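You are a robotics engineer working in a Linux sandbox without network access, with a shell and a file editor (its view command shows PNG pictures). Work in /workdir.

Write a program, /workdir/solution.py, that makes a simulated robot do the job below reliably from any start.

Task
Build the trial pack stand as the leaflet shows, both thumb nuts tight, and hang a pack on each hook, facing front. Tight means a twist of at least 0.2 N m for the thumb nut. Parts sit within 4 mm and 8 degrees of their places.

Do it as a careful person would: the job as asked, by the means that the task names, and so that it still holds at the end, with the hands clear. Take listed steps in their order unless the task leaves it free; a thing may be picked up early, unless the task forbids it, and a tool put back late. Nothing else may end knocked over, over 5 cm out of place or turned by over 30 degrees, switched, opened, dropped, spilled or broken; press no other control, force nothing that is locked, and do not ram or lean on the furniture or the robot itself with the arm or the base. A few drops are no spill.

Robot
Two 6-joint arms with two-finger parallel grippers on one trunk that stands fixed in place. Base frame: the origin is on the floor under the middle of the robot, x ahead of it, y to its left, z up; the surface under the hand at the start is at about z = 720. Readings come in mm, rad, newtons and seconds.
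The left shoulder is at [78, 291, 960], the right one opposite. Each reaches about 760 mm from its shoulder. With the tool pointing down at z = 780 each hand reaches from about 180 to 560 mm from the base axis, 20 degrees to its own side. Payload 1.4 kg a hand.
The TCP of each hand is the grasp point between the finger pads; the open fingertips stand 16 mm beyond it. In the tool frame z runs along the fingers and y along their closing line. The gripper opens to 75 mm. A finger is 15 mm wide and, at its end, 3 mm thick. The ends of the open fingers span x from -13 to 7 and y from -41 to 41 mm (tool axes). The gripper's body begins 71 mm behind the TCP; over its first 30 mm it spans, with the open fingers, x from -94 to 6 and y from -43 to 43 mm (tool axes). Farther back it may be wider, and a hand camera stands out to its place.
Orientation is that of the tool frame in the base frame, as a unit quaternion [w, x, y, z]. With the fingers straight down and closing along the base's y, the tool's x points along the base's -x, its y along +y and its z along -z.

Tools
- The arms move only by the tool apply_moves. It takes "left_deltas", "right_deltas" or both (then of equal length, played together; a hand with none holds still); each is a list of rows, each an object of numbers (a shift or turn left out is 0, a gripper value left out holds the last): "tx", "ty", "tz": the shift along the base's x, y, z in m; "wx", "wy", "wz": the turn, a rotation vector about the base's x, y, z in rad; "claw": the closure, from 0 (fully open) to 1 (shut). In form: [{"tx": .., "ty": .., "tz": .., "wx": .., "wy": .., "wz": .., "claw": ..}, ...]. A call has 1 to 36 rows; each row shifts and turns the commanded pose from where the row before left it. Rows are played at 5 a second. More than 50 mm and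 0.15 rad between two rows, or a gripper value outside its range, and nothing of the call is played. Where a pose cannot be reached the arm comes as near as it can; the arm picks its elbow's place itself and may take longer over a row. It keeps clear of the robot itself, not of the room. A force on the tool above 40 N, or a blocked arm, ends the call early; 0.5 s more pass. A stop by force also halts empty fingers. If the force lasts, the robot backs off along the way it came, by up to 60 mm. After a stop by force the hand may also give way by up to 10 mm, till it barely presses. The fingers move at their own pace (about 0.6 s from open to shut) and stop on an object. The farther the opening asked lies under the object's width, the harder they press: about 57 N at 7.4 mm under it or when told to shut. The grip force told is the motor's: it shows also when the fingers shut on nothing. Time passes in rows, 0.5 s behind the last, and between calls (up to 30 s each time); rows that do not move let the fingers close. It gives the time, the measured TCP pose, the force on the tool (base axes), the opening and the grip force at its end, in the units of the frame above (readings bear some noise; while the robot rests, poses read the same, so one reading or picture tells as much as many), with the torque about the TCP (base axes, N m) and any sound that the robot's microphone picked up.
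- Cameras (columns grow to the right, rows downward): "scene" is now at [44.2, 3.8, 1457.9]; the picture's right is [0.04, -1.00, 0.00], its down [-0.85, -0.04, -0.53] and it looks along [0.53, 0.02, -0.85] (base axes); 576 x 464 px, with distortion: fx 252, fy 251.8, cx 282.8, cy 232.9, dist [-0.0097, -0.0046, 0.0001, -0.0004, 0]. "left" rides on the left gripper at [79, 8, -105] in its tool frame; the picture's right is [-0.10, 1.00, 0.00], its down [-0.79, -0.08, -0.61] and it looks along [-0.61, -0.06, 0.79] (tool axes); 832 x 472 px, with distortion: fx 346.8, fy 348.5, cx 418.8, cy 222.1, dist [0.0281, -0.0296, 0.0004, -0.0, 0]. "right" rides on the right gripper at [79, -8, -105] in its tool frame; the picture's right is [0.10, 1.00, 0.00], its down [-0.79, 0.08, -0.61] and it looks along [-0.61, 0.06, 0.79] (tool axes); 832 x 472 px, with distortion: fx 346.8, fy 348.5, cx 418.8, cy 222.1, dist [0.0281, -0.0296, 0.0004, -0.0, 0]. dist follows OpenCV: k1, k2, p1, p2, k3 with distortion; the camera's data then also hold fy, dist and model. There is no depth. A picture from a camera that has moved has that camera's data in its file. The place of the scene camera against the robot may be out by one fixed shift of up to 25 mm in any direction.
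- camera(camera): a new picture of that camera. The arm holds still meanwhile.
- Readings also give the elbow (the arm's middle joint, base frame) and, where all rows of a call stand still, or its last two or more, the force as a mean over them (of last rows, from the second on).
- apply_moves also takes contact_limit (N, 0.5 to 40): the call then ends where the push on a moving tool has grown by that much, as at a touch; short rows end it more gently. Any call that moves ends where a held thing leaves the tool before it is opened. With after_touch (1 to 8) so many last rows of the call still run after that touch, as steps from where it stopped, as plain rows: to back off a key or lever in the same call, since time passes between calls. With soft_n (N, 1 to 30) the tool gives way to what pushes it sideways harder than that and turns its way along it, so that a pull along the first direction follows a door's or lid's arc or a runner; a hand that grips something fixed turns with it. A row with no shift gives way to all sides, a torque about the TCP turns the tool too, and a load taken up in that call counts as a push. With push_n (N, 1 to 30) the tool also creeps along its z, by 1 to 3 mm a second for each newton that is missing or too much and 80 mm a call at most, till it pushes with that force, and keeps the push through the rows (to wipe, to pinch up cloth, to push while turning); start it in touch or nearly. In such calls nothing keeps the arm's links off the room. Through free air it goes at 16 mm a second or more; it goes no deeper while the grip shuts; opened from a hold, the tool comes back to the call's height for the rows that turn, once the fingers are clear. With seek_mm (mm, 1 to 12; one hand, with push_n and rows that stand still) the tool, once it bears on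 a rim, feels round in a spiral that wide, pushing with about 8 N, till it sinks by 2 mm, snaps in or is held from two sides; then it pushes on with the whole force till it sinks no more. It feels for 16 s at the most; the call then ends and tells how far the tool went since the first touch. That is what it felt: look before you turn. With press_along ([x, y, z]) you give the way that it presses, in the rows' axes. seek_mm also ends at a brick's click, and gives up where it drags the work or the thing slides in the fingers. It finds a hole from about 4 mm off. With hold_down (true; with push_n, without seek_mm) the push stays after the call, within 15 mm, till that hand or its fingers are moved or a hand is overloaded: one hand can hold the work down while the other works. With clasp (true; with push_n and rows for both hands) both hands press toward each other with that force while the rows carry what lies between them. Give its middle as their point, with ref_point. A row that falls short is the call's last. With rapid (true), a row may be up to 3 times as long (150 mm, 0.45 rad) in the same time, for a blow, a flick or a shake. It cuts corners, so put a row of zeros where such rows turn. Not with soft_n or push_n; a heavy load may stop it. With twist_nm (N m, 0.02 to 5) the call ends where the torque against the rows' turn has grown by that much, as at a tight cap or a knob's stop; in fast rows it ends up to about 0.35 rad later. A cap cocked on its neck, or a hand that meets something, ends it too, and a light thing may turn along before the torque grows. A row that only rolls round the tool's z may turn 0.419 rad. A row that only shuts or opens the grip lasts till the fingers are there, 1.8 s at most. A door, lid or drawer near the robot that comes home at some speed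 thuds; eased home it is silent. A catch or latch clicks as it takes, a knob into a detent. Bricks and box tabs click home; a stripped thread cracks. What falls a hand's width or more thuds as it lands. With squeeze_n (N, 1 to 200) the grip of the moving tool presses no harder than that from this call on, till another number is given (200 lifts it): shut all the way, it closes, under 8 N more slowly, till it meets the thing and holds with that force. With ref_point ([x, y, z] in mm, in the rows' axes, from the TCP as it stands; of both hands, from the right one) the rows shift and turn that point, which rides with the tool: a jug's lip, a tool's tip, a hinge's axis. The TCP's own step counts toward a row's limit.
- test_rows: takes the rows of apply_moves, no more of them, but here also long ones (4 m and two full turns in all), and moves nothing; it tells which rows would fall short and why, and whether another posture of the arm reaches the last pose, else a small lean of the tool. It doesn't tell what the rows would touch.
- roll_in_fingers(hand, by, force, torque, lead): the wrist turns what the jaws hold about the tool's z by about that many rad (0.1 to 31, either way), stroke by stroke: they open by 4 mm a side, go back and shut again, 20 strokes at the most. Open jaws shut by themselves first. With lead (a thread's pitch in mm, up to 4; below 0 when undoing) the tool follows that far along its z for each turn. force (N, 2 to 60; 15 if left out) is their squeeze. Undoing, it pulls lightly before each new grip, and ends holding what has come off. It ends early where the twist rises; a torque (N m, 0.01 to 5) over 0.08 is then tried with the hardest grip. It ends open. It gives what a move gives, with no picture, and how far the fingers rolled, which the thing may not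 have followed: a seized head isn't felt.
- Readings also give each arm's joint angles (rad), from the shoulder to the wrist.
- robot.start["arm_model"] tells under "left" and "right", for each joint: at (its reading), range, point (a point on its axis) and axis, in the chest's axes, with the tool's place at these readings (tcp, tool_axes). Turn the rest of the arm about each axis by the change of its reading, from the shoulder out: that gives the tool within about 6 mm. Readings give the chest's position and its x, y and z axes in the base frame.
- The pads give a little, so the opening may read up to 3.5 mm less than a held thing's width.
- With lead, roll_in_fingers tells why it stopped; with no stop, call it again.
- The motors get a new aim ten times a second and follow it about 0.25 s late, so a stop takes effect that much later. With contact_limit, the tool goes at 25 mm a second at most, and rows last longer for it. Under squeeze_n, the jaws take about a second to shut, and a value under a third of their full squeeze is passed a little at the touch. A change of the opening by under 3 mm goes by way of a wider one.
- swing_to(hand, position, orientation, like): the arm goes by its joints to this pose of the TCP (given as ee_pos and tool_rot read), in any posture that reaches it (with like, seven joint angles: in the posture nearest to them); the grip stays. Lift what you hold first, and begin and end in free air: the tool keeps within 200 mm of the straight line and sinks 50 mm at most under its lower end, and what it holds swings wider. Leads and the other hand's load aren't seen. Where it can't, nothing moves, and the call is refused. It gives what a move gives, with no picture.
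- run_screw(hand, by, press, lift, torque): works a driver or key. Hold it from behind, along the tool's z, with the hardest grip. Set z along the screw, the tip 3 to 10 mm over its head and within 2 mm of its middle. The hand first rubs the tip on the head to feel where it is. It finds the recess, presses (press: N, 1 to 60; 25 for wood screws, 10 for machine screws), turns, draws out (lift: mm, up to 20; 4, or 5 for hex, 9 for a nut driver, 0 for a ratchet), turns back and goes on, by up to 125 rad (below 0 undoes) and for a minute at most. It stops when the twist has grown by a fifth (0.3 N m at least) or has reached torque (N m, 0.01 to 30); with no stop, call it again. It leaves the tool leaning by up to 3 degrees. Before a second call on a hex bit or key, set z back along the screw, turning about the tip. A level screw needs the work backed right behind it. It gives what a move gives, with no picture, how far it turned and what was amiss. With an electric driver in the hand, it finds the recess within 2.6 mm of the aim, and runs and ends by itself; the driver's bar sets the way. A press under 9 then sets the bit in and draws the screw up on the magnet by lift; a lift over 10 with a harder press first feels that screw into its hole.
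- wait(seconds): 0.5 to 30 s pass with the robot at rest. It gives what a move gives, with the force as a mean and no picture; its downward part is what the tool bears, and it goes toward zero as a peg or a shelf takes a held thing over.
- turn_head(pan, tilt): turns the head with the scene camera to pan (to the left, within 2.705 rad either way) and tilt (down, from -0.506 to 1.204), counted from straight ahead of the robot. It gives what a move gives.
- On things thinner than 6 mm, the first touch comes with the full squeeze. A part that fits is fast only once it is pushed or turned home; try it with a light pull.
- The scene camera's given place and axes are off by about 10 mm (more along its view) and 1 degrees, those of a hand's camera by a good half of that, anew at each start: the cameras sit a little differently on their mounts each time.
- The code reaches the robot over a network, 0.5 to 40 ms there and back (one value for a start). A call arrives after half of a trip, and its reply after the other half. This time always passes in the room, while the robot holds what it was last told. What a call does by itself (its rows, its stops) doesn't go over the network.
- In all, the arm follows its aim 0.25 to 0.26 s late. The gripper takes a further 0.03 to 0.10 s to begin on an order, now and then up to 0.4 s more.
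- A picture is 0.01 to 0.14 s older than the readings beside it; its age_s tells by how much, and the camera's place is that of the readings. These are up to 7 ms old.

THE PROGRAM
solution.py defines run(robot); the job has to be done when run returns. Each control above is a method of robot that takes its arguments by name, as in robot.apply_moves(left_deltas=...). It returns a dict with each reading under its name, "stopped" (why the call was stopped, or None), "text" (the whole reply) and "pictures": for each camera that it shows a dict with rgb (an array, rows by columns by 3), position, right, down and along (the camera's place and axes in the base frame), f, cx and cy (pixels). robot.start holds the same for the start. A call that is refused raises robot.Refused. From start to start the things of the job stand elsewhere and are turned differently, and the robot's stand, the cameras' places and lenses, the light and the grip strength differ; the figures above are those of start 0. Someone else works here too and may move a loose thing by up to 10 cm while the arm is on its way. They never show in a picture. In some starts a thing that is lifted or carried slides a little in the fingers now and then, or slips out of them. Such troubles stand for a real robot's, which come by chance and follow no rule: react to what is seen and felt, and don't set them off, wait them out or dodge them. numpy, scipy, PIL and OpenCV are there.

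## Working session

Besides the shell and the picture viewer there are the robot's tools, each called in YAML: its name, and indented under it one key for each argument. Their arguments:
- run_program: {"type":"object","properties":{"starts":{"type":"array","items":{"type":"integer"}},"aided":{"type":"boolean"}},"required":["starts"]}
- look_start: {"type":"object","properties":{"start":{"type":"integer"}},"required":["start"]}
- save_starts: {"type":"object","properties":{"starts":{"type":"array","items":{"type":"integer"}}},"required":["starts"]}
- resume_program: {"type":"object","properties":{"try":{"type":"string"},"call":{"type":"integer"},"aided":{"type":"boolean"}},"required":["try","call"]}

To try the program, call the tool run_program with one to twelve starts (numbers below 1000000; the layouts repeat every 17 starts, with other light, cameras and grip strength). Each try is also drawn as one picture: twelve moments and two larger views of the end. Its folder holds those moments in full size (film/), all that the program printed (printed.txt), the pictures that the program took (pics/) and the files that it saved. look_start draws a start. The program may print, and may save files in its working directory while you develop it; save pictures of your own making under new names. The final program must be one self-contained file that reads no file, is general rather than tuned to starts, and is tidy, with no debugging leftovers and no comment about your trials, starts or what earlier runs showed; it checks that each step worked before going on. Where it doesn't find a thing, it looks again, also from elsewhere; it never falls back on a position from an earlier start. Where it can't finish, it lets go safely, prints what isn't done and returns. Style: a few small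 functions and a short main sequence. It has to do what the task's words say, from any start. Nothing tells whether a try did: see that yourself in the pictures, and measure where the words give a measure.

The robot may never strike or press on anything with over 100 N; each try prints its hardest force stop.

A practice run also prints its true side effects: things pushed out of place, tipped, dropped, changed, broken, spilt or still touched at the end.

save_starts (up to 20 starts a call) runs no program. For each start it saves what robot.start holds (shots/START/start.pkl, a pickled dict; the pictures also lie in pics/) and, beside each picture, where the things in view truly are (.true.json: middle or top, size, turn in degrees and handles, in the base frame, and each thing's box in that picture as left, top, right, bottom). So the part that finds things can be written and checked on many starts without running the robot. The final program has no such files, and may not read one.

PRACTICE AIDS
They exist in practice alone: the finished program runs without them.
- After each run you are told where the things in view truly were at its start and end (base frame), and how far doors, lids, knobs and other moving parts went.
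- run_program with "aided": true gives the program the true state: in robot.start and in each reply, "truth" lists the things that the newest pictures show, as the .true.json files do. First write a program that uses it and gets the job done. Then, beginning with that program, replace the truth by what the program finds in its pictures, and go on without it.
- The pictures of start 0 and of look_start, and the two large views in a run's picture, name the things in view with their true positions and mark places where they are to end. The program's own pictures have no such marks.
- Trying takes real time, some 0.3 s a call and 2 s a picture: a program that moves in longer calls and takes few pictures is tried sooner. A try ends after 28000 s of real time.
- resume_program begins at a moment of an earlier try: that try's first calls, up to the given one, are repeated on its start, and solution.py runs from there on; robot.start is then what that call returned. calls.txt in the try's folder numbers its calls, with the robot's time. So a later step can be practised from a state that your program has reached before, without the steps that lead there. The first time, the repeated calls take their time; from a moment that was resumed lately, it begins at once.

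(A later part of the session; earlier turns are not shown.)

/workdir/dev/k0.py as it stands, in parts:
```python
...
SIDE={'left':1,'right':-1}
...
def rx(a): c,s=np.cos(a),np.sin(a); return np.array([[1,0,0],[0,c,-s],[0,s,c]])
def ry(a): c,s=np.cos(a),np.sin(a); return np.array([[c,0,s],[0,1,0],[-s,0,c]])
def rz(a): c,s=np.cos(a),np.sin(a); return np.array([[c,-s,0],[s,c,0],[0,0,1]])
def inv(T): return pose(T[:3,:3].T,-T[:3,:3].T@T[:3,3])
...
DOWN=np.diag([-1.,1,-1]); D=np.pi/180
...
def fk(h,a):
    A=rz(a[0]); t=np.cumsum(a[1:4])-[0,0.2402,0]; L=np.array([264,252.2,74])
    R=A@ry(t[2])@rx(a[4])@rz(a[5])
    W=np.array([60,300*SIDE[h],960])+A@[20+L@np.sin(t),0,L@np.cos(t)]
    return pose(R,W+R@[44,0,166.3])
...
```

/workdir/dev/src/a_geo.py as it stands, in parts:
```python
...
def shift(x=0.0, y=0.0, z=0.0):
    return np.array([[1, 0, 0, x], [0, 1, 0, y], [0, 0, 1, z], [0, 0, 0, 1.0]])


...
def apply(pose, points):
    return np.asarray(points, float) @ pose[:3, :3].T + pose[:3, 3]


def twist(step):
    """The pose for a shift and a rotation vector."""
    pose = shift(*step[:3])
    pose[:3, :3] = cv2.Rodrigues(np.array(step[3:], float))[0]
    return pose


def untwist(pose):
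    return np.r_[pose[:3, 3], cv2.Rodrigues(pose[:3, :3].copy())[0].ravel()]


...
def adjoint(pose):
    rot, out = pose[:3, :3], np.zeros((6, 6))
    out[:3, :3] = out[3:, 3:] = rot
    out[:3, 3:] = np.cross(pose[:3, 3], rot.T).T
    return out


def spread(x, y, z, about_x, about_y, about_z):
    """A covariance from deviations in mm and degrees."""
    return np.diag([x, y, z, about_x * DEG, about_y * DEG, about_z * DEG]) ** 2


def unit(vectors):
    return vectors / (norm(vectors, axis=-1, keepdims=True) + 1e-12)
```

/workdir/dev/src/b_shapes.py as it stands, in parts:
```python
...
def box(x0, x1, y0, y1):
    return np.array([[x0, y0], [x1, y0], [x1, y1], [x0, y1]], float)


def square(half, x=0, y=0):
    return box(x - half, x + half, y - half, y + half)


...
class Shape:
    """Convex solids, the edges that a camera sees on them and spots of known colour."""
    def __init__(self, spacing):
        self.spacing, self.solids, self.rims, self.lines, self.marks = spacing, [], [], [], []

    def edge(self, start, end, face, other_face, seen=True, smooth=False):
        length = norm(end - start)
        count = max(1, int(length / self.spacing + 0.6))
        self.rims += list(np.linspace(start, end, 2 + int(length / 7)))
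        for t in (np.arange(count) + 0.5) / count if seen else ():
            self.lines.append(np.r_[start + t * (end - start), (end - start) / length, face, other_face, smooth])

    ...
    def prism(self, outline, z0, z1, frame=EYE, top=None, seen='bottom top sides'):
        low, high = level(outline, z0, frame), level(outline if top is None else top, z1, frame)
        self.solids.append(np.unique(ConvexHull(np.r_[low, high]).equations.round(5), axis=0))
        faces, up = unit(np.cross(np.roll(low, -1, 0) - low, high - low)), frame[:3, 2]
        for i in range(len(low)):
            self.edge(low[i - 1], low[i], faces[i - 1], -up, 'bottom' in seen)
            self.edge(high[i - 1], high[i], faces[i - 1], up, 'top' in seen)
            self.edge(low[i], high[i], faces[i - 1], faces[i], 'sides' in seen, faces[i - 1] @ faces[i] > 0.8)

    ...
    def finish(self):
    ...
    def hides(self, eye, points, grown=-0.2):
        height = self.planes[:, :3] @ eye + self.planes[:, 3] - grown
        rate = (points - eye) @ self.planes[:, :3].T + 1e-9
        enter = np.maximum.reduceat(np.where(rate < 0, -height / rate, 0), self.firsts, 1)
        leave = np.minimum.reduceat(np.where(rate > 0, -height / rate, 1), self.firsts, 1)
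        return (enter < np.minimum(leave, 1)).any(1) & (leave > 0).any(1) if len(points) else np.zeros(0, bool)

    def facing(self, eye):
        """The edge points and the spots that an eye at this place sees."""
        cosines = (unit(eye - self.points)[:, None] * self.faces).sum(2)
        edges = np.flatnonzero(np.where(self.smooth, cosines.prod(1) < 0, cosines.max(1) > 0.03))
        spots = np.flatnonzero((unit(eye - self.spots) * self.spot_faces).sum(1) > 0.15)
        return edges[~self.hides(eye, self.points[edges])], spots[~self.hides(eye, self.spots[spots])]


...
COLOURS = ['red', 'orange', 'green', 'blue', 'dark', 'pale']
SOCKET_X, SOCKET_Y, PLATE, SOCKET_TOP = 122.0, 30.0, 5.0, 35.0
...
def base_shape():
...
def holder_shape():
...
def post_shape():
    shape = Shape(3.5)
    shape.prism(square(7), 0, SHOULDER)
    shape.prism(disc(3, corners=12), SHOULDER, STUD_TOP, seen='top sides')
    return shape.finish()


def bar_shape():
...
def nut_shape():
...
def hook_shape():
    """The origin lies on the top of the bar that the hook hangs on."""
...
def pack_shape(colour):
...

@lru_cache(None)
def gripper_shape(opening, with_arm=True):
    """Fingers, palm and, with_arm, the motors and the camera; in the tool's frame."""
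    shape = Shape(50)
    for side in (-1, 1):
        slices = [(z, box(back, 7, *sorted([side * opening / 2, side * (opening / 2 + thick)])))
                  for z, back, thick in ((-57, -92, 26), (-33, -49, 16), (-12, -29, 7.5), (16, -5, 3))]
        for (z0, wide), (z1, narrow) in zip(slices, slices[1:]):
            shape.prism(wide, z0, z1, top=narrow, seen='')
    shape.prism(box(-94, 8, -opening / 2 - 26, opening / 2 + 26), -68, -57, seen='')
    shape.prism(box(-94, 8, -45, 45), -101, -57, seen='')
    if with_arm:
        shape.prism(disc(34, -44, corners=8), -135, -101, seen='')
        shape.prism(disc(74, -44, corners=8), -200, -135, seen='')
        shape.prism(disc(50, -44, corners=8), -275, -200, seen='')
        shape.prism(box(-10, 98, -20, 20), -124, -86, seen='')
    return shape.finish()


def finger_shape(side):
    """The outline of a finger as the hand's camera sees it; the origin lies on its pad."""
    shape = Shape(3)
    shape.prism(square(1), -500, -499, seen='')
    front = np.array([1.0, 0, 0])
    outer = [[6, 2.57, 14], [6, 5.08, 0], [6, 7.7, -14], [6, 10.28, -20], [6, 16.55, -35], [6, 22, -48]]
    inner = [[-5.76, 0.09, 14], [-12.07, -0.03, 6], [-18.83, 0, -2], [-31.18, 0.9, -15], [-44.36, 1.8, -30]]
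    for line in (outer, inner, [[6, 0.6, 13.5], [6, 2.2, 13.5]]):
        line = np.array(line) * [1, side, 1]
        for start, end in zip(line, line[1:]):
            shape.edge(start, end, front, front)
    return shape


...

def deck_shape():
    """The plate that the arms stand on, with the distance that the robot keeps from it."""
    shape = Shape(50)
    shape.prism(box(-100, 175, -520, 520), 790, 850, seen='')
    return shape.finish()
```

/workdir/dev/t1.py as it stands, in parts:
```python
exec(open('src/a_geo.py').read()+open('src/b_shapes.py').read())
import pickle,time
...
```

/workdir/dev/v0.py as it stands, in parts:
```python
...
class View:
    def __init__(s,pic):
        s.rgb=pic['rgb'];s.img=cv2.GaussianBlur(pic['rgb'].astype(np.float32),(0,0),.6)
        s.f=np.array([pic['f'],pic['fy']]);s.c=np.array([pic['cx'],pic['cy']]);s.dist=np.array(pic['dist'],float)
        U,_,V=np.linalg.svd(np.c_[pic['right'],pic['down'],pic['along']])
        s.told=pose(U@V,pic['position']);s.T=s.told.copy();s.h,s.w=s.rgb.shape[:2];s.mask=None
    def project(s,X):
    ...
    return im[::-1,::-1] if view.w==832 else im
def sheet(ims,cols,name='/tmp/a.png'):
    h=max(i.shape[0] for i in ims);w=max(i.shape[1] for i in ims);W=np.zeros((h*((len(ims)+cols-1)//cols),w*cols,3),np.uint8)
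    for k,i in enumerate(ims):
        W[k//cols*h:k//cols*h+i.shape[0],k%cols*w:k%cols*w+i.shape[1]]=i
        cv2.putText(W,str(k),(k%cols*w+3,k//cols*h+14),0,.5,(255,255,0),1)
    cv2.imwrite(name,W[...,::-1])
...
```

```bash
cd /workdir/dev/src; python - <<'E'
s=open('b_shapes.py').read()
s=s.replace("self.rims += list(np.linspace(start, end, 2 + int(length / 7)))","self.rims += list(np.linspace(start, end, 2 + int(length / max(7, self.spacing))))")
s=s.replace('''    shape = Shape(50)
    for side in (-1, 1):''','''    shape = Shape(22)
    for side in (-1, 1):''')
s=s.replace('''    shape = Shape(50)
    shape.prism(box(-100, 175, -520, 520), 790, 850, seen='')''','''    shape = Shape(15)
    shape.prism(box(0, 169, -520, 520), 700, 847, seen='')''')
s=s.replace("return (enter < np.minimum(leave, 1)).any(1) & (leave > 0).any(1) if len(points) else np.zeros(0, bool)","return (np.maximum(enter, 0) < np.minimum(leave, 1)).any(1)")
a=s.index('def finger_shape(side)');b=s.index('def deck_shape')
s=s[:a]+'''@lru_cache(None)
def fingers_shape(opening):
    """The outlines of the fingers as the hand's camera sees them."""
    shape = Shape(2.5)
    shape.prism(square(1), -500, -499, seen='')
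    front = np.array([1.0, 0, 0])
    outer = [[6, 2.57, 14], [6, 5.08, 0], [6, 7.7, -14], [6, 10.28, -20], [6, 16.55, -35], [6, 21.2, -46]]
    inner = [[-5.76, 0.09, 14], [-12.07, -0.03, 6], [-18.83, 0, -2], [-31.18, 0.9, -15], [-44.36, 1.8, -30]]
    for side, line in product((-1, 1), (outer, inner)):
        line = (np.array(line) + [0, opening / 2, 0]) * [1, side, 1]
        for start, end in zip(line, line[1:]):
            shape.edge(start, end, front, front)
    return shape.finish()


'''+s[b:]
open('b_shapes.py','w').write(s)
E
cat > c_vision.py <<'E'
# ---------------------------------------------------------------- pictures

class View:
    """A picture with its lens. Points are given in the camera's frame."""

    def __init__(self, picture, camera):
        self.camera = camera
        self.focal = np.array([picture['f'], picture.get('fy', picture['f'])])
        self.centre = np.array([picture['cx'], picture['cy']])
        self.lens = np.array(picture.get('dist', np.zeros(5)), float)
        left, _, right = np.linalg.svd(np.c_[picture['right'], picture['down'], picture['along']])
        self.told = shift(*picture['position'])
        self.told[:3, :3] = left @ right
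        image = cv2.GaussianBlur(picture['rgb'].astype(np.float32), (0, 0), 0.7)
        self.size = np.array(image.shape[1::-1])
        pixels = image[::4, ::4].reshape(-1, 3)
        greys = pixels[pixels.min(1) > 0.7 * pixels.max(1)]
        bright = greys[np.argsort(greys.sum(1))[int(0.8 * len(greys)):int(0.97 * len(greys))]]
        self.image = image * (200 / np.median(bright, 0))

    def project(self, points):
        flat = points[..., :2] / np.maximum(points[..., 2:], 1)
        x, y = flat[..., 0], flat[..., 1]
        square_radius = np.minimum(x * x + y * y, 2.2)
        k1, k2, p1, p2 = self.lens[:4]
        scale = 1 + square_radius * (k1 + k2 * square_radius) + 2 * p1 * y + 2 * p2 * x
        bent = np.stack([x * scale + p2 * square_radius, y * scale + p1 * square_radius], -1)
        return bent * self.focal + self.centre

    def inside(self, points):
        pixels = self.project(points)
        return (points[..., 2] > 20) & (pixels > 4).all(-1) & (pixels < self.size - 5).all(-1)

    def across(self, points, along):
        """The pixels of edge points and the directions across their edges."""
        pixels = self.project(points)
        return pixels, unit(self.project(points + 0.1 * along) - pixels)[..., ::-1] * [-1, 1]

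    def lookup(self, layer, pixels):
        pixels = np.clip(pixels.round(), 0, self.size - 1).astype(int)
        return layer[pixels[..., 1], pixels[..., 0]]

    @lru_cache(2)
    def colours(self):
        """For each pixel and each of COLOURS whether it has that colour."""
        hue, strength, value = cv2.split(cv2.cvtColor(self.image, cv2.COLOR_RGB2HSV))
        vivid = (strength > 0.28) & (value > 30)
        return np.dstack([vivid & ((hue < 15) | (hue > 335)), vivid & (hue >= 15) & (hue < 50),
                          vivid & (hue > 85) & (hue < 175), vivid & (strength > 0.36) & (hue > 195) & (hue < 255),
                          (strength < 0.3) & (value < 110), (strength < 0.22) & (value > 75)])

    @lru_cache(4)
    def edges(self, blur):
        """Edge strength with twice the edge's direction as a complex number, smeared over some pixels."""
        dx, dy = (cv2.Sobel(self.image, cv2.CV_32F, *order) / 4 for order in ((1, 0), (0, 1)))
        tensor = ((dx + 1j * dy) ** 2).mean(2)
        tensor /= np.abs(tensor) + 14 ** 2
        parts = [cv2.GaussianBlur(part, (0, 0), blur) for part in (tensor.real, tensor.imag)]
        return (parts[0] + 1j * parts[1]) * max(1, 0.8 * blur)

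    def nearest_edges(self, pixels, normals, reach):
        """For each pixel the offset along its normal to the likeliest edge, and that edge's strength."""
        offsets = np.arange(-int(reach) - 2, int(reach) + 3)
        grid = (pixels[:, None, None] + offsets[:, None, None] * normals[:, None, None]
                + np.array([-2, -1, 0, 1, 2])[:, None] * (normals[:, ::-1] * [1, -1])[:, None, None])
        samples = cv2.remap(self.image, grid.reshape(len(pixels), -1, 2).astype(np.float32), None,
                            cv2.INTER_LINEAR, borderMode=cv2.BORDER_REPLICATE)
        profile = samples.reshape(grid.shape[:3] + (3,)).mean(2)
        slope = norm(profile[:, 2:] - profile[:, :-2], axis=2) / np.sqrt(3)
        middle = slope[:, 1:-1]
        strength = (middle > slope[:, :-2]) * (middle >= slope[:, 2:]) * middle ** 2 / (middle ** 2 + 8 ** 2)
        best = (strength * np.exp(-(offsets[2:-2] / reach) ** 2)).argmax(1)
        rows = np.arange(len(best))
        before, peak, after = slope[rows, best], slope[rows, best + 1], slope[rows, best + 2]
        fine = np.clip(0.5 * (before - after) / np.minimum(before - 2 * peak + after, -1e-6), -0.5, 0.5)
        return offsets[2:-2][best] + fine, strength[rows, best]

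    def visible(self, shape, pose, screens):
        """The edge points and spots of a shape that are in the picture and not behind any screen."""
        chosen = []
        for indices, points in zip(shape.facing(inv(pose)[:3, 3]), (shape.points, shape.spots)):
            points = apply(pose, points[indices])
            keep = self.inside(points)
            for other, back, grown in screens:
                keep[keep] = ~other.hides(back[:3, 3], apply(back, points[keep]), grown)
            chosen.append(indices[keep])
        return chosen


class Fit:
    """The pose of a shape in a camera's frame, drawn onto the picture's edges from a first guess."""

    def __init__(self, view, shape, expected, cov, chosen, pose, reaches):
        self.view, self.shape, self.chosen, self.pose = view, shape, chosen, pose
        prior = inv(cov)
        for reach in reaches:
            self.improve(prior, untwist(inv(expected) @ self.pose), reach)
        offset = untwist(inv(expected) @ self.pose)
        self.surprise = offset @ prior @ offset
        self.merit = self.score - 0.004 * self.surprise

    def rates(self):
        """Pixels, normals and how far each edge point moves along its normal with the pose."""
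        local = self.shape.points[self.chosen]
        points = apply(self.pose, local)
        pixels, normals = self.view.across(points, self.shape.along[self.chosen] @ self.pose[:3, :3].T)
        pull = normals * self.view.focal / points[:, 2:]
        pull = np.c_[pull, -(pull * points[:, :2]).sum(1) / points[:, 2]] @ self.pose[:3, :3]
        return pixels, normals, np.c_[pull, np.cross(local, pull)]

    def improve(self, prior, offset, reach):
        pixels, normals, rates = self.rates()
        wanted, strength = self.view.nearest_edges(pixels, normals, reach)
        alone = uncrowded(pixels, normals) if reach < 5 else np.ones(len(pixels))
        step = np.zeros(6)
        for width in np.maximum(0.6, 0.5 * reach * 0.75 ** np.arange(6)):
            miss = rates @ step - wanted
            weights = alone * strength / (1 + (miss / width) ** 2) ** 2 / max(1.3, 2 * width) ** 2
            self.information, self.slope = rates.T @ (rates * weights[:, None]), rates.T @ (weights * miss)
            change = -solve(self.information + prior, self.slope + prior @ (offset + step))
            step += change
        self.slope += self.information @ change
        self.pose = self.pose @ twist(step)
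        self.score = np.average(strength * np.exp(-0.4 * (rates @ step - wanted) ** 2), weights=alone)


def uncrowded(pixels, normals):
    """Low weights for edges so close to a parallel one that the picture blurs them into one."""
    apart = pixels[None] - pixels[:, None]
    across = np.abs((apart * normals[:, None]).sum(2))
    crowded = (across > 0.8) & (across < 3.5) & ((apart ** 2).sum(2) < 50) & (np.abs(normals @ normals.T) > 0.97)
    return np.where(crowded.any(1), 0.2, 1.0)


def best_fit(view, shape, expected, cov, screens):
    """The best of several fits begun within the uncertainty, or None if too little is in view."""
    chosen = view.visible(shape, expected, screens)[0]
    if len(chosen) < 14:
        return None
    fit = Fit(view, shape, expected, cov, chosen[::1 + len(chosen) // 120], expected, [2])
    rates = fit.rates()[2]
    doubt = np.sqrt(((rates @ cov) * rates).sum(1).mean())
    reaches = [reach for reach in (20, 12, 7, 4, 2.5) if reach < 2.5 * doubt + 4.1]
    starts = np.random.default_rng(0).multivariate_normal(np.zeros(6), cov, int(min(24, 2 * doubt)))
    for start in [np.zeros(6), *starts]:
        other = Fit(view, shape, expected, cov, fit.chosen, expected @ twist(start), reaches[-4:] if start.any() else reaches)
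        fit = max(fit, other, key=lambda candidate: candidate.merit)
    chosen = view.visible(shape, fit.pose, screens)[0]
    return Fit(view, shape, expected, cov, chosen, fit.pose, [3, 2, 2]) if len(chosen) >= 14 else None


def search_tile(view, back, shape, places, rest, screens):
    """Scores a shape resting at these places at every yaw; gives the best pose for each place."""
    centre = places.mean(0)
    blur = float(np.clip(round(3.5 * view.focal[0] / norm(apply(back, centre))), 1.5, 6))
    offsets = ((places - centre) @ back[:3, :3].T)[:, None]
    scores, yaws = [], np.arange(0, 360, 5 if shape.radius > 70 else 10 if shape.radius > 20 else 360)
    for yaw in yaws:
        pose = back @ shift(*centre) @ rz(yaw) @ rest
        edges, spots = shape.facing(inv(pose)[:3, 3])
        edges = edges[::1 + len(edges) // 70]
        points = apply(pose, shape.points[edges])
        normals = view.across(points, shape.along[edges] @ pose[:3, :3].T)[1] @ [1, -1j]
        pixels = view.project(points + offsets)
        votes = np.clip((view.lookup(view.edges(blur), pixels) * normals ** 2).real, -0.2, 0.8) / 0.8
        score = share(votes, view.lookup(screens, pixels))
        if len(spots):
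            pixels = view.project(apply(pose, shape.spots[spots]) + offsets)
            votes = view.lookup(view.colours(), pixels)[:, np.arange(len(spots)), shape.colours[spots]]
            score = (score + share(votes, view.lookup(screens, pixels))) / 2
        scores.append(score)
    return [(column.max(), shift(*place) @ rz(yaws[column.argmax()]) @ rest)
            for place, column in zip(places, np.transpose(scores))]


def share(votes, unseen):
    """The mean vote of each row; what cannot be seen counts as a weak vote."""
    return np.where(unseen, 0.3, votes).mean(1)


E
cat > d_belief.py <<'E'
# ---------------------------------------------------------------- what is known

class Frame:
    """A pose against a parent frame, with six entries in the filter."""
    gain = np.eye(6)

    def __init__(self, parent, local):
        self.parent, self.local = parent, local

    def correct(self, change):
        self.local = self.local @ twist(change)


class Belief:
    """A Kalman filter over a tree of frames."""

    def __init__(self):
        self.frames, self.slots, self.cov = {}, {}, np.zeros((0, 0))

    def add(self, name, frame, cov):
        if name not in self.slots:
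            self.slots[name] = slice(len(self.cov), len(self.cov) + len(cov))
            self.cov = np.pad(self.cov, (0, len(cov)))
        slot, self.frames[name] = self.slots[name], frame
        self.cov[slot], self.cov[:, slot] = 0, 0
        self.cov[slot, slot] = cov

    def pose(self, name):
        return EYE if name is None else self.pose(self.frames[name].parent) @ self.frames[name].local

    def put(self, name, parent, pose, cov, about=None):
        """Forgets a frame and sets it anew at a pose in the room; cov holds in the frame about."""
        self.add(name, Frame(parent, inv(self.pose(parent)) @ pose), np.zeros((6, 6)))
        self.loosen(name, cov, about)

    def loosen(self, name, cov, about=None):
        pose, slot = self.pose(name), self.slots[name]
        carry = adjoint(inv(pose) @ (shift(*pose[:3, 3]) if about is None else about))
        self.cov[slot, slot] += carry @ cov @ carry.T

    def fade(self, name, kept, cov):
        """Lets a frame that is a passing error drift back toward none."""
        frame, slot = self.frames[name], self.slots[name]
        frame.local = twist(kept * untwist(frame.local))
        self.cov[slot] *= kept
        self.cov[:, slot] *= kept
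        self.cov[slot, slot] += (1 - kept ** 2) * cov

    def rates(self, name, seen_from):
        """How a frame moves against another one, in its own axes, with each entry of the filter."""
        rates, back = np.zeros((6, len(self.cov))), inv(self.pose(name))
        for link, sign in ((name, 1), (seen_from, -1)):
            while link is not None:
                rates[:, self.slots[link]] += sign * adjoint(back @ self.pose(link)) @ self.frames[link].gain
                link = self.frames[link].parent
        return rates

    def relative(self, name, seen_from):
        rates = self.rates(name, seen_from)
        return inv(self.pose(seen_from)) @ self.pose(name), rates @ self.cov @ rates.T

    def absorb(self, name, camera, fit, noise):
        """Takes in a fit whose pose bears some noise beyond that of its edges."""
        damping = inv(np.eye(6) + fit.information @ noise)
        information, slope = damping @ fit.information, damping @ fit.slope
        total = np.zeros(len(self.cov))
        for _ in range(3):
            rates = self.rates(name, camera)
            miss = untwist(inv(self.pose(camera) @ fit.pose) @ self.pose(name)) - rates @ total
            gain = self.cov @ rates.T @ inv(np.eye(6) + information @ rates @ self.cov @ rates.T)
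            change = -gain @ (slope + information @ miss) - total
            total += change
            for link, frame in self.frames.items():
                frame.correct(change[self.slots[link]])
        self.cov = self.cov - gain @ information @ rates @ self.cov
        self.cov = (self.cov + self.cov.T) / 2


# ---------------------------------------------------------------- the arms' geometry

LINKS, ELBOW_BEND, WRIST_TO_TCP = np.array([264, 252.2, 74]), 0.2402, np.array([44, 0, 166.3])
LOWEST = np.array([-2.5, -1.53, 0.44, -1.535, -1.53, -2.059])
HIGHEST = np.array([2.5, 2.05, 3.05, 1.535, 1.53, 2.059])


def link_slopes(angles):
    return np.cumsum(angles[1:4]) - [0, ELBOW_BEND, ELBOW_BEND]


def forward(hand, angles):
    """The tool's pose for the angles: base, shoulder, elbow, wrist pitch, wrist yaw and roll."""
    slopes = link_slopes(angles)
    wrist = shift(20 + LINKS @ np.sin(slopes), 0, LINKS @ np.cos(slopes))
    return (shift(60, 300 * SIDE[hand], 960) @ rz(angles[0] / DEG) @ wrist @ ry(slopes[2] / DEG)
            @ rx(angles[4] / DEG) @ rz(angles[5] / DEG) @ shift(*WRIST_TO_TCP))


def inverse(hand, poses):
    """The angles for one pose or a stack of them; beyond the reach the elbow comes out straight."""
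    rot = poses[..., :3, :3]
    wrist = poses[..., :3, 3] - rot @ WRIST_TO_TCP - [60, 300 * SIDE[hand], 960]
    azimuth = np.arctan2(wrist[..., 1], wrist[..., 0])
    cos, sin = np.cos(azimuth)[..., None], np.sin(azimuth)[..., None]
    outward, sideways = cos * rot[..., 0, :] + sin * rot[..., 1, :], cos * rot[..., 1, :] - sin * rot[..., 0, :]
    pitch = np.arctan2(outward[..., 2], rot[..., 2, 2]) % (2 * np.pi)
    radius = np.hypot(wrist[..., 0], wrist[..., 1]) - 20 - LINKS[2] * np.sin(pitch)
    height = wrist[..., 2] - LINKS[2] * np.cos(pitch)
    elbow = np.arccos(np.clip((radius ** 2 + height ** 2 - LINKS[:2] @ LINKS[:2]) / (2 * LINKS[:2].prod()), -1, 1))
    shoulder = np.arctan2(radius, height) - np.arctan2(LINKS[1] * np.sin(elbow), LINKS[0] + LINKS[1] * np.cos(elbow))
    return np.stack([azimuth, shoulder, elbow + ELBOW_BEND, pitch - shoulder - elbow,
                     -np.arcsin(np.clip(sideways[..., 2], -1, 1)), np.arctan2(sideways[..., 0], sideways[..., 1])], -1)


def leeway(angles):
    """How far, in rad, the nearest joint is from its limit."""
    return np.minimum(angles - LOWEST, HIGHEST - angles).min(-1)


class Joints(Frame):
    """An arm's tool frame: the read angles, their offsets and the sag of four joints under the arm's weight."""
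    PRIOR = np.diag(np.array([1.5, 1.5, 1.5, 2, 2, 3.5, 0.15, 0.25, 0.5, 0.5]) * DEG) ** 2

    def __init__(self, hand, angles):
        self.hand, self.parent, self.angles = hand, None, angles
        self.errors = np.array([0, 0, 0, 0, 0, 0, 0, 0.2, 0.3, 0.3]) * DEG
        self.correct(0)

    @staticmethod
    def levers(angles):
        """How each of the errors turns each joint."""
        slopes = link_slopes(angles)
        hand = 0.59 * np.sin(slopes[2]) * np.cos(angles[4])
        loads = np.array([[6.7, 4, 0.73], [0, 4, 0.73], [0, 0, 0.73]]) @ np.sin(slopes) + hand
        return np.c_[np.eye(6), np.diag([0, *(loads - [6, 3, 0]), 0.59 * np.cos(slopes[2]) * np.sin(angles[4]), 0])[:, 1:5]]

    def correct(self, change):
        self.errors = self.errors + change
        true = self.angles + self.levers(self.angles) @ self.errors
        self.local = forward(self.hand, true)
        back = inv(self.local)
        moves = [(back @ forward(self.hand, true + 1e-5 * axis))[(0, 1, 2, 2, 0, 1), (3, 3, 3, 1, 2, 0)] for axis in np.eye(6)]
        self.gain = np.transpose(moves) / 1e-5 @ self.levers(self.angles)

    def reading_for(self, poses):
        """The angles that are read when the tool truly is at these poses."""
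        true = inverse(self.hand, poses)
        return true - (self.errors[:6] if true.ndim > 1 else self.levers(true) @ self.errors)


E
cd /workdir/dev; cat > t2.py <<'E'
exec(''.join(open(f'src/{f}.py').read() for f in('a_geo','b_shapes','c_vision','d_belief')))
import pickle,time,k0
np.set_printoptions(precision=2,suppress=True,linewidth=200)
a=np.array([.3,.4,1.7,.9,.2,-.7]);print(np.abs(forward('left',a)-k0.fk('left',a)).max(),inverse('left',forward('left',a)))
J=Joints('left',a);print(J.gain[:,:6])
L=pickle.load(open('../runs/008_start1/log.pkl','rb'));l=L[3];print(l['read'].keys());print([t['name'] for t in l['read']['truth']])
E
python t2.py
```

```text
53.15157079441377 [ 0.3  0.4  1.7  0.9  0.2 -0.7]
[[-309.73  107.65  275.53  181.27  107.13   -0.  ]
 [ 280.    181.06  274.63  143.96 -127.19   44.  ]
 [ -60.94  342.04  161.04  -32.99  -28.35    0.  ]
 [  -0.16   -0.63   -0.63   -0.63    0.76    0.  ]
 [  -0.38    0.75    0.75    0.75    0.64    0.  ]
 [  -0.91   -0.2    -0.2    -0.2     0.      1.  ]]
dict_keys(['stopped', 'clock', 'left_ee_pos', 'left_tool_rot', 'left_ft_force', 'left_wrist_torque', 'left_width', 'left_grasp_force', 'left_joint angles', 'left_elbow', 'right_ee_pos', 'right_tool_rot', 'right_ft_force', 'right_wrist_torque', 'right_width', 'right_grasp_force', 'right_joint angles', 'right_elbow', "left joints allow a turn about the tool's z of", 'chest position', 'chest axes', 'head pan, tilt', 'truth'])
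['stand base', 'stand post', 'stand post', 'crossbar', 'display hook', 'vitamin d pack', 'display hook', 'probiotic pack', 'display hook', 'melatonin pack', 'thumb nut', 'thumb nut', 'magnesium bottle', 'biotin bottle', 'turmeric bottle', 'brown carton left bottom flap']
```

```bash
cd /workdir/dev/src; python - <<'E'
s=open('d_belief.py').read()
s=s.replace("[0, ELBOW_BEND, ELBOW_BEND]","[0, ELBOW_BEND, 0]").replace("pitch - shoulder - elbow,","pitch - shoulder - elbow - ELBOW_BEND,")
open('d_belief.py','w').write(s)
E
cat > e_parts.py <<'E'
# ---------------------------------------------------------------- the parts

class Grip:
    """The tool's pose on a part: the point gripped, the frame whose y the jaws close along, the tool's pitch
    in that frame and how far the tool is drawn back so that only the fingertips hold."""

    def __init__(self, point, frame, width, pitch, back=0.0, cost=0.0, fits=True):
        self.pose = shift(*point) @ frame @ ry(-pitch) @ DOWN @ shift(0, 0, -back)
        self.centre = shift(0, 0, back)
        self.width, self.opening, self.pitch, self.fits = width, min(75, round(width) + 20), pitch, fits
        self.cost = cost + back / 12


class Kind:
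    """A kind of part: its model, the colour it is looked for by, how it can lie and how it can be gripped."""

    def __init__(self, shape, colour, rests, grips=(), twins=(EYE,)):
        self.shape, self.colour, self.grips, self.twins = shape, colour, list(grips), twins
        self.rests = [shift(0, 0, -apply(rest, shape.corners)[:, 2].min()) @ shift(*-apply(rest, shape.middle)[:2]) @ rest
                      for rest in rests]


def post_grips():
    for yaw, pitch, back in product((0, 90, 180, 270), range(-60, 61, 10), (0, 15)):
        yield Grip((0, 0, 106), rz(yaw), 14, pitch, back, abs(pitch - 10) / 30)


def bar_grips():
    for yaw, along, pitch in product((0, 180), (-37, 0, 37), range(-30, 41, 10)):
        yield Grip(apply(rz(yaw), (along, 0, 13)), rz(yaw), 6, pitch, 7, abs(pitch) / 30 + abs(along - 37) / 60)


def nut_grips():
    for yaw, pitch in product(range(0, 360, 15), range(-30, 41, 10)):
        yield Grip((0, 0, 10), rz(yaw), 27, pitch, 9 + abs(pitch) / 12, abs(pitch) / 20, pitch == 0)


def hook_grips():
    for yaw, pitch in product((0, 180), range(-30, 41, 10)):
        yield Grip((0, 0, -3), rz(yaw), 12.6, pitch, 10 + abs(pitch) / 20, abs(pitch) / 30)
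    for yaw, pitch in product((0, 180), (-60, -50, 50, 60)):
        yield Grip(apply(rz(yaw), (-np.sign(pitch) * 4, 0, -2)), rz(yaw), 12.6, pitch, 11, 2, False)


def pack_grips():
    for yaw, pitch, back in product((90, 270), range(-60, 61, 10), (0, 13)):
        yield Grip((0, 0, 47), rz(yaw), 48, pitch, back, abs(pitch - 30) / 40, yaw == 90 and pitch >= 20)


def base_grips():
    for x, yaw, pitch in product((-SOCKET_X, SOCKET_X), (0, 90, 180, 270), range(-30, 41, 10)):
        yield Grip((x, SOCKET_Y, 22), rz(yaw), 21.2, pitch, 5, abs(pitch) / 40)


BASE = Kind(base_shape(), 'dark', [EYE], base_grips())
HOLDER = Kind(holder_shape(), 'orange', [EYE])
POST = Kind(post_shape(), None, [rx(90)], post_grips(), [rz(yaw) for yaw in (0, 90, 180, 270)])
BAR = Kind(bar_shape(), 'dark', [EYE], bar_grips(), [EYE, rz(180)])
NUT = Kind(nut_shape(), 'red', [EYE], nut_grips(), [rz(yaw) for yaw in range(0, 360, 15)])
HOOK = Kind(hook_shape(), None, [rx(7), ry(90) @ rz(7), ry(-90) @ rz(-7), ry(180) @ rx(-9)], hook_grips())
POSTS, NUTS, HOOKS = ['left post', 'right post'], ['first nut', 'second nut'], ['first hook', 'second hook', 'third hook']
PACKS = ['orange pack', 'green pack', 'blue pack']
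KINDS = {'base': BASE, 'holder': HOLDER, 'bar': BAR, **dict.fromkeys(NUTS, NUT),
         **{name: Kind(pack_shape(name.split()[0]), name.split()[0], [EYE, rx(90), rx(-90)], pack_grips()) for name in PACKS},
         **dict.fromkeys(POSTS, POST), **dict.fromkeys(HOOKS, HOOK)}
IN_HOLDER = {**{name: shift(x, 60, 10) for name, x in zip(POSTS, (-40, 40))},
             **{name: shift(x, -5, 45) @ rx(1) for name, x in zip(HOOKS, (-52, 0, 52))}}
DECK = deck_shape()


E
cat > f_sight.py <<'E'
# ---------------------------------------------------------------- seeing the table

CELL = 5.0
GRID = np.stack(np.meshgrid(np.arange(150, 900, CELL), np.arange(-650, 650, CELL), [TABLE], indexing='ij'), -1)[:, :, 0]
SEEN = 0.45


class World(Belief):
    """The arms, the cameras and the parts as they are believed to be, and the room left between them."""

    def __init__(self):
        super().__init__()
        self.add('table', Frame(None, shift(0, 0, TABLE)), spread(0, 0, 1, 0, 0, 0))
        self.parts, self.openings = [], {}
        self.room = np.full(GRID.shape[:2], 100.0)

    def place(self, name, parent, pose, cov, about=None):
        self.put(name, parent, pose, cov, about)
        self.parts = [part for part in KINDS if part in self.parts or part == name]

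    def forget(self, name):
        self.parts = [part for part in self.parts if part != name]

    def family(self, name):
        """A part and all that rides on it."""
        return [name] + [kin for part in self.parts if self.frames[part].parent == name for kin in self.family(part)]

    def screens(self, view, skip):
        """What can stand between a camera and a part."""
        eye = self.pose(view.camera)
        things = [(KINDS[name].shape, self.pose(name), -0.2) for name in self.parts if name not in skip]
        things += [(gripper_shape(round(opening), view.camera != hand + ' camera'), self.pose(hand), 1.0)
                   for hand, opening in self.openings.items()]
        return [(shape, inv(pose) @ eye, grown) for shape, pose, grown in things + [(DECK, EYE, -6.0)]]

    def observe(self, view, name, least=SEEN):
        """Fits a part, or a hand's fingers, and takes the fit in if it is good. Gives its score, or None if unseen."""
        fingers = name in SIDE
        shape = fingers_shape(round(self.openings[name], 1)) if fingers else KINDS[name].shape
        expected, cov = self.relative(name, view.camera)
        sight = apply(expected, shape.middle * (not fingers))
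        ray = expected[:3, :3].T @ sight
        noise = spread(*[0.1 + norm(sight) / 2500] * 3, 0.2, 0.2, 0.2)
        noise[:3, :3] += np.outer(ray, ray) / 300 ** 2
        fit = best_fit(view, shape, expected, cov + noise, [] if fingers else self.screens(view, [name]))
        if fit and fit.score >= least and fit.surprise < 30:
            self.absorb(name, view.camera, fit, noise)
        return fit and fit.score * (fit.surprise < 30)

    def observe_all(self, view):
        return {name: self.observe(view, name) for name in self.parts}

    def silhouettes(self, view, screens, margin):
        mask = np.zeros(view.size[::-1], np.uint8)
        for shape, back, _ in screens:
            for solid in shape.hulls:
                points = apply(inv(back), solid)
                if (points[:, 2] > 20).sum() > 2:
                    outline = cv2.convexHull(view.project(points[points[:, 2] > 20]).round().astype(np.int32))
                    cv2.fillConvexPoly(mask, outline, 1)
        return cv2.dilate(mask, np.ones((2 * margin + 1,) * 2, np.uint8)) > 0

    def candidates(self, view, name, near=None, rests=None):
        """Poses at which the picture seems to show a part, best first."""
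        kind, back = KINDS[name], inv(self.pose(view.camera))
        flat = [part for part in self.parts if part in ('base', 'holder') and kind.shape.radius < 100]
        screens = self.silhouettes(view, self.screens(view, self.family(name) + flat), 1)
        hints = view.colours()[..., COLOURS.index(kind.colour)] if kind.colour else np.abs(view.edges(1.5)) > 0.4
        hints = cv2.dilate((hints & ~screens).astype(np.uint8), np.ones((7, 7), np.uint8)) > 0
        places = GRID.reshape(-1, 3)
        places = places[(places[:, 0] < 720) & (places[:, 1] > -450)]
        if near is not None:
            places = places[norm(places[:, :2] - near[:2], axis=1) < near[2]]
        for part in flat:
            on_it = (np.abs(apply(inv(self.pose(part)), places)[:, :2]) < KINDS[part].shape.high[:2]).all(1)
            places = places + np.outer(on_it, [0, 0, PLATE if part == 'base' else 10])
        found = []
        for rest in rests or kind.rests:
            middles = apply(back, places + apply(rest, kind.shape.middle))
            likely = places[view.inside(middles) & view.lookup(hints, view.project(middles))]
            tiles = (likely[:, :2] // 100) @ [1, 100]
            for tile in np.unique(tiles):
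                found += search_tile(view, back, kind.shape, likely[tiles == tile], rest, screens)
        best = []
        for score, pose in sorted(found, key=lambda entry: -entry[0])[:400]:
            if all(norm(untwist(inv(other) @ pose) * [1, 1, 1, 40, 40, 40]) > 14 for _, other in best):
                best.append((score, pose))
        return best[:6]

    def map_room(self, view):
        """Maps, from a scene picture, how far each place is from any thing that is not a part, or from the table's edge."""
        pixels = view.project(apply(inv(self.pose(view.camera)), GRID))
        busy = cv2.GaussianBlur(np.abs(view.edges(1.0)), (0, 0), 1) > 0.13
        plain = view.colours()[..., COLOURS.index('pale')] & ~busy
        own = self.silhouettes(view, self.screens(view, [])[:len(self.parts)], 7)
        free = cv2.morphologyEx(view.lookup(plain | own, pixels).astype(np.uint8), cv2.MORPH_OPEN, np.ones((7, 7), np.uint8))
        labels = cv2.connectedComponents(free, connectivity=4)[1]
        free = (labels == np.bincount(labels[view.lookup(own, pixels) & (free > 0)]).argmax()).astype(np.uint8)
        table = cv2.fillConvexPoly(np.zeros_like(free), cv2.convexHull(cv2.findNonZero(free)), 1)
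        table[np.flatnonzero(free.any(1))[0] + 20:] = 1
        clutter = cv2.morphologyEx(table & (1 - free), cv2.MORPH_OPEN, np.ones((3, 3), np.uint8))
        distance = lambda mask: CELL * cv2.distanceTransform(np.pad(mask, 1), cv2.DIST_L2, 5)[1:-1, 1:-1]
        self.floor = distance(free)
        self.room = CELL * cv2.distanceTransform(1 - clutter, cv2.DIST_L2, 5) - distance(clutter)

    @staticmethod
    def on_map(layer, points):
        cells = np.clip(((points[:, :2] - GRID[0, 0, :2]) / CELL).round().astype(int), 0, np.array(layer.shape) - 1)
        return layer[cells[:, 0], cells[:, 1]]


E
python - <<'E'
s=open('b_shapes.py').read()
s=s.replace("self.spacing, self.solids, self.rims, self.lines, self.marks = spacing, [], [], [], []","self.spacing, self.solids, self.hulls, self.rims, self.lines, self.marks = spacing, [], [], [], [], []")
s=s.replace("        faces, up = unit(","        self.hulls.append(np.linspace(low, high, 5).reshape(-1, 3))\n        faces, up = unit(")
open('b_shapes.py','w').write(s)
E
cd ..; cat > lib.py <<'E'
import glob as _g,os as _o
_d=_o.path.dirname(_o.path.abspath(__file__))
for _f in sorted(_g.glob(_d+'/src/*.py')): exec(compile(open(_f).read(),_f,'exec'))
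exec(open(_d+'/dbg.py').read())
E
cat > dbg.py <<'E'
import pickle,time,json,glob,sys,os
np.set_printoptions(precision=1,suppress=True,linewidth=200)
TN={'stand base':['base'],'parts holder':['holder'],'crossbar':['bar'],'thumb nut':NUTS,'stand post':POSTS,'display hook':HOOKS,'vitamin d pack':PACKS[:1],'probiotic pack':PACKS[1:2],'melatonin pack':PACKS[2:]}
def truth_of(s):
    th={}
    for c in['scene','left','right']:
        for t in json.load(open(f'/workdir/shots/{s%17}/pics/000_{c}.true.json'))['things']: th[(t['name'],tuple(t['centre']))]=t
    out={}
    for k,t in sorted(th.items(),key=lambda e:-e[0][1][1]):
        for n in TN.get(t['name'],[]):
            if n not in out: out[n]=t;break
    if 'holder' not in out:
        T=true_pose('left post',out['left post'])@inv(IN_HOLDER['left post']);out['holder']=dict(centre=list(apply(T,HOLDER.shape.middle)),yaw=out['left post']['yaw'],tilt=0)
    return out
def true_pose(n,t): return shift(*t['centre'])@rz(t['yaw'])@shift(*-KINDS[n].shape.middle-[0,0,1.5*(n=='base')])
def yaw_of(T): return np.degrees(np.arctan2(T[1,0],T[0,0]))
def overlay(w,view,names=None,scale=1,scores=None,gamma=.8,upright=True):
    im=(255*np.clip(view.image/235,0,1)**gamma).astype(np.uint8)
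    if scale!=1: im=cv2.resize(im,None,fx=scale,fy=scale,interpolation=cv2.INTER_CUBIC)
    for n in (w.parts if names is None else names):
        sh=fingers_shape(round(w.openings[n],1)) if n in SIDE else KINDS[n].shape;C=inv(w.pose(view.camera))@w.pose(n)
        i=view.visible(sh,C,[] if n in SIDE else w.screens(view,[n]))[0];sc=(scores or {}).get(n,1)
        for p in (view.project(apply(C,sh.points[i]))+.5)*scale-.5: cv2.circle(im,(int(p[0]*16),int(p[1]*16)),10,(0,255,0) if sc and sc>=SEEN else (255,0,255),-1,cv2.LINE_AA,4)
    return np.ascontiguousarray(im[::-1,::-1]) if view.size[0]==832 and upright else im
def sheet(ims,cols,name='/tmp/a.png',labels=None):
    h=max(i.shape[0] for i in ims);w=max(i.shape[1] for i in ims);W=np.zeros((h*((len(ims)+cols-1)//cols),w*cols,3),np.uint8)
    for k,i in enumerate(ims):
        W[k//cols*h:k//cols*h+i.shape[0],k%cols*w:k%cols*w+i.shape[1]]=i
        cv2.putText(W,str(labels[k] if labels else k),(k%cols*w+3,k//cols*h+14),0,.5,(255,255,0),1)
    cv2.imwrite(name,W[...,::-1])
E
cat > t3.py <<'E'
from lib import *
ims=[];maps=[]
for s in map(int,sys.argv[1:]):
    L=pickle.load(open(glob.glob(f'../runs/00[89]_start{s}/log.pkl')[0],'rb'));tr=truth_of(s)
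    w=World();v=View(L[1]['pic'],'scene');w.put('scene',None,v.told,spread(12,12,15,1,1,1));out=f'{s}: ';t0=time.time()
    for n in ['base','holder','bar']+NUTS+PACKS:
        c=w.candidates(v,n,rests=KINDS[n].rests[:1])
        if not c: out+=f'{n} NONE|';continue
        sc,T=c[0];w.place(n,'table',T,spread(4,4,.3,.2,.2,5 if KINDS[n].shape.radius<70 else 2.5));o=w.observe(v,n)
        T=w.pose(n);m=apply(T,KINDS[n].shape.middle);t=min([tr[k] for k in tr if KINDS[k] is KINDS[n]],key=lambda t:norm(t['centre']-m))
        far=[x for x,P in c if norm(P[:3,3]-c[0][1][:3,3])>30]
        out+=f"{n[:3]} {sc:.2f}/{far[0] if far else 0:.2f} f{o or 0:.2f} e{norm((m-t['centre'])[:2]):.0f},{0 if 'nut' in n else (yaw_of(T)-t['yaw']+180)%360-180:.0f}|"
        if n=='holder':
            for k,P in IN_HOLDER.items(): w.place(k,'holder',T@P,spread(1,1,.3,1,1,2))
    print(out,round(time.time()-t0,1));w.map_room(v)
    ims.append(overlay(w,v)[70:350,60:500]);maps.append(np.dstack([(w.room<0)*255,np.clip(w.floor*4,0,255),w.room*0]).astype(np.uint8)[::-1,::-1])
sheet(ims,4);sheet(maps,6,'/tmp/b.png')
E
python t3.py 0 1 2 3 4 5 6 7 8 9 10 11 12 13 14 15 16
```

```text
0: bas 0.72/0.60 f0.90 e17,-0|hol 0.79/0.00 f0.86 e19,-0|bar 0.76/0.65 f0.75 e15,0|fir 0.87/0.80 f0.96 e16,0|sec 0.80/0.76 f0.75 e120,0|ora 0.78/0.68 f0.85 e15,174|gre 0.65/0.56 f0.67 e14,177|blu 0.80/0.00 f0.90 e16,179| 21.8
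1: bas 0.75/0.57 f0.88 e10,0|hol 0.76/0.00 f0.81 e14,-0|bar 0.64/0.63 f0.75 e9,180|fir 0.74/0.66 f0.91 e176,0|sec 0.66/0.63 f0.89 e9,0|ora 0.72/0.66 f0.71 e7,-4|gre 0.81/0.59 f0.76 e6,-1|blu 0.80/0.40 f0.83 e8,177| 23.3
2: bas 0.78/0.63 f0.85 e17,-1|hol 0.81/0.00 f0.80 e22,-0|bar 0.78/0.74 f0.51 e382,178|fir 0.82/0.81 f0.93 e14,0|sec 0.82/0.76 f0.94 e13,0|ora 0.79/0.60 f0.80 e14,179|gre 0.75/0.56 f0.83 e13,-177|blu 0.78/0.00 f0.81 e15,3| 26.8
3: bas 0.79/0.64 f0.86 e13,-1|hol 0.79/0.00 f0.77 e17,-1|bar 0.66/0.66 f0.28 e584,91|fir 0.76/0.72 f0.94 e14,0|sec 0.74/0.66 f0.92 e15,0|ora 0.81/0.72 f0.77 e13,-1|gre 0.76/0.00 f0.76 e13,-3|blu 0.75/0.00 f0.78 e9,2| 23.8
4: bas 0.71/0.62 f0.87 e33,0|hol 0.77/0.00 f0.84 e29,-1|bar 0.68/0.66 f0.73 e30,-0|fir 0.82/0.81 f0.93 e32,0|sec 0.79/0.78 f0.69 e185,0|ora 0.77/0.65 f0.79 e36,178|gre 0.73/0.54 f0.66 e33,-165|blu 0.80/0.44 f0.77 e33,-170| 26.8
5: bas 0.77/0.65 f0.80 e22,-1|hol 0.83/0.00 f0.82 e22,-0|bar 0.77/0.77 f0.78 e23,-1|fir 0.90/0.78 f0.95 e21,0|sec 0.79/0.66 f0.95 e21,0|ora 0.75/0.65 f0.68 e22,-1|gre 0.75/0.56 f0.74 e19,-2|blu 0.77/0.00 f0.81 e23,-0| 21.9
6: bas 0.76/0.60 f0.87 e38,1|hol 0.79/0.00 f0.89 e41,1|bar 0.78/0.65 f0.74 e32,1|fir 0.85/0.80 f0.95 e36,0|sec 0.73/0.68 f0.90 e221,0|ora 0.74/0.65 f0.76 e34,-1|gre 0.71/0.00 f0.80 e32,-0|blu 0.72/0.00 f0.76 e35,-180| 26.5
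7: bas 0.69/0.57 f0.86 e7,-0|hol 0.81/0.00 f0.78 e4,0|bar 0.68/0.68 f0.65 e399,81|fir 0.80/0.71 f0.92 e6,0|sec 0.72/0.66 f0.69 e419,0|ora 0.77/0.67 f0.80 e15,177|gre 0.68/0.61 f0.77 e9,177|blu 0.78/0.00 f0.80 e11,-179| 23.2
8: bas 0.75/0.56 f0.88 e4,1|hol 0.76/0.00 f0.84 e3,2|bar 0.71/0.69 f0.61 e445,91|fir 0.73/0.72 f0.93 e2,0|sec 0.72/0.71 f0.77 e212,0|ora 0.79/0.62 f0.76 e7,-179|gre 0.62/0.48 f0.50 e5,-172|blu 0.72/0.00 f0.56 e17,177| 16.9
9: bas 0.77/0.61 f0.86 e8,-1|hol 0.81/0.00 f0.79 e16,-1|bar 0.70/0.69 f0.57 e517,80|fir 0.90/0.85 f0.91 e9,0|sec 0.86/0.74 f0.92 e3,0|ora 0.76/0.60 f0.82 e4,175|gre 0.75/0.52 f0.63 e5,179|blu 0.74/0.00 f0.79 e2,174| 17.3
10: bas 0.69/0.57 f0.77 e27,-0|hol 0.73/0.00 f0.76 e32,1|bar 0.66/0.61 f0.64 e27,-1|fir 0.76/0.67 f0.94 e27,0|sec 0.67/0.66 f0.79 e158,0|ora 0.78/0.66 f0.80 e24,180|gre 0.54/0.41 f0.36 e624,168|blu 0.76/0.00 f0.76 e29,177| 20.5
11: bas 0.75/0.60 f0.86 e6,0|hol 0.80/0.00 f0.76 e11,0|bar 0.77/0.00 f0.72 e10,180|fir 0.87/0.67 f0.88 e7,0|sec 0.82/0.66 f0.90 e8,0|ora 0.77/0.68 f0.75 e4,-177|gre 0.73/0.54 f0.64 e6,-3|blu 0.80/0.00 f0.78 e4,9| 20.5
12: bas 0.77/0.62 f0.88 e34,-1|hol 0.80/0.00 f0.86 e39,-1|bar 0.72/0.67 f0.73 e32,179|fir 0.86/0.82 f0.94 e29,0|sec 0.84/0.72 f0.90 e32,0|ora 0.76/0.64 f0.72 e26,-3|gre 0.77/0.55 f0.82 e29,-180|blu 0.74/0.00 f0.79 e30,180| 21.9
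13: bas 0.76/0.56 f0.86 e15,-0|hol 0.79/0.00 f0.89 e14,0|bar 0.62/0.60 f0.73 e13,0|fir 0.88/0.86 f0.93 e13,0|sec 0.79/0.71 f0.91 e13,0|ora 0.79/0.68 f0.80 e18,-178|gre 0.69/0.57 f0.65 e16,-2|blu 0.71/0.00 f0.76 e17,-175| 23.6
14: bas 0.75/0.62 f0.79 e20,1|hol 0.80/0.00 f0.85 e21,1|bar 0.78/0.70 f0.72 e17,1|fir 0.80/0.80 f0.94 e17,0|sec 0.88/0.69 f0.94 e13,0|ora 0.75/0.65 f0.62 e9,7|gre 0.79/0.53 f0.79 e11,177|blu 0.78/0.38 f0.87 e13,-177| 23.9
15: bas 0.70/0.62 f0.90 e22,-0|hol 0.80/0.00 f0.89 e18,-0|bar 0.67/0.64 f0.35 e443,178|fir 0.81/0.80 f0.94 e20,0|sec 0.81/0.76 f0.75 e155,0|ora 0.80/0.70 f0.72 e18,179|gre 0.64/0.54 f0.60 e16,-8|blu 0.78/0.44 f0.90 e19,174| 23.1
16: bas 0.72/0.57 f0.75 e11,1|hol 0.81/0.00 f0.83 e14,2|bar 0.64/0.63 f0.58 e12,180|fir 0.72/0.72 f0.85 e139,0|sec 0.79/0.70 f0.90 e4,0|ora 0.78/0.64 f0.62 e11,-9|gre 0.67/0.53 f0.55 e16,-164|blu 0.79/0.43 f0.80 e14,-173| 20.4
```

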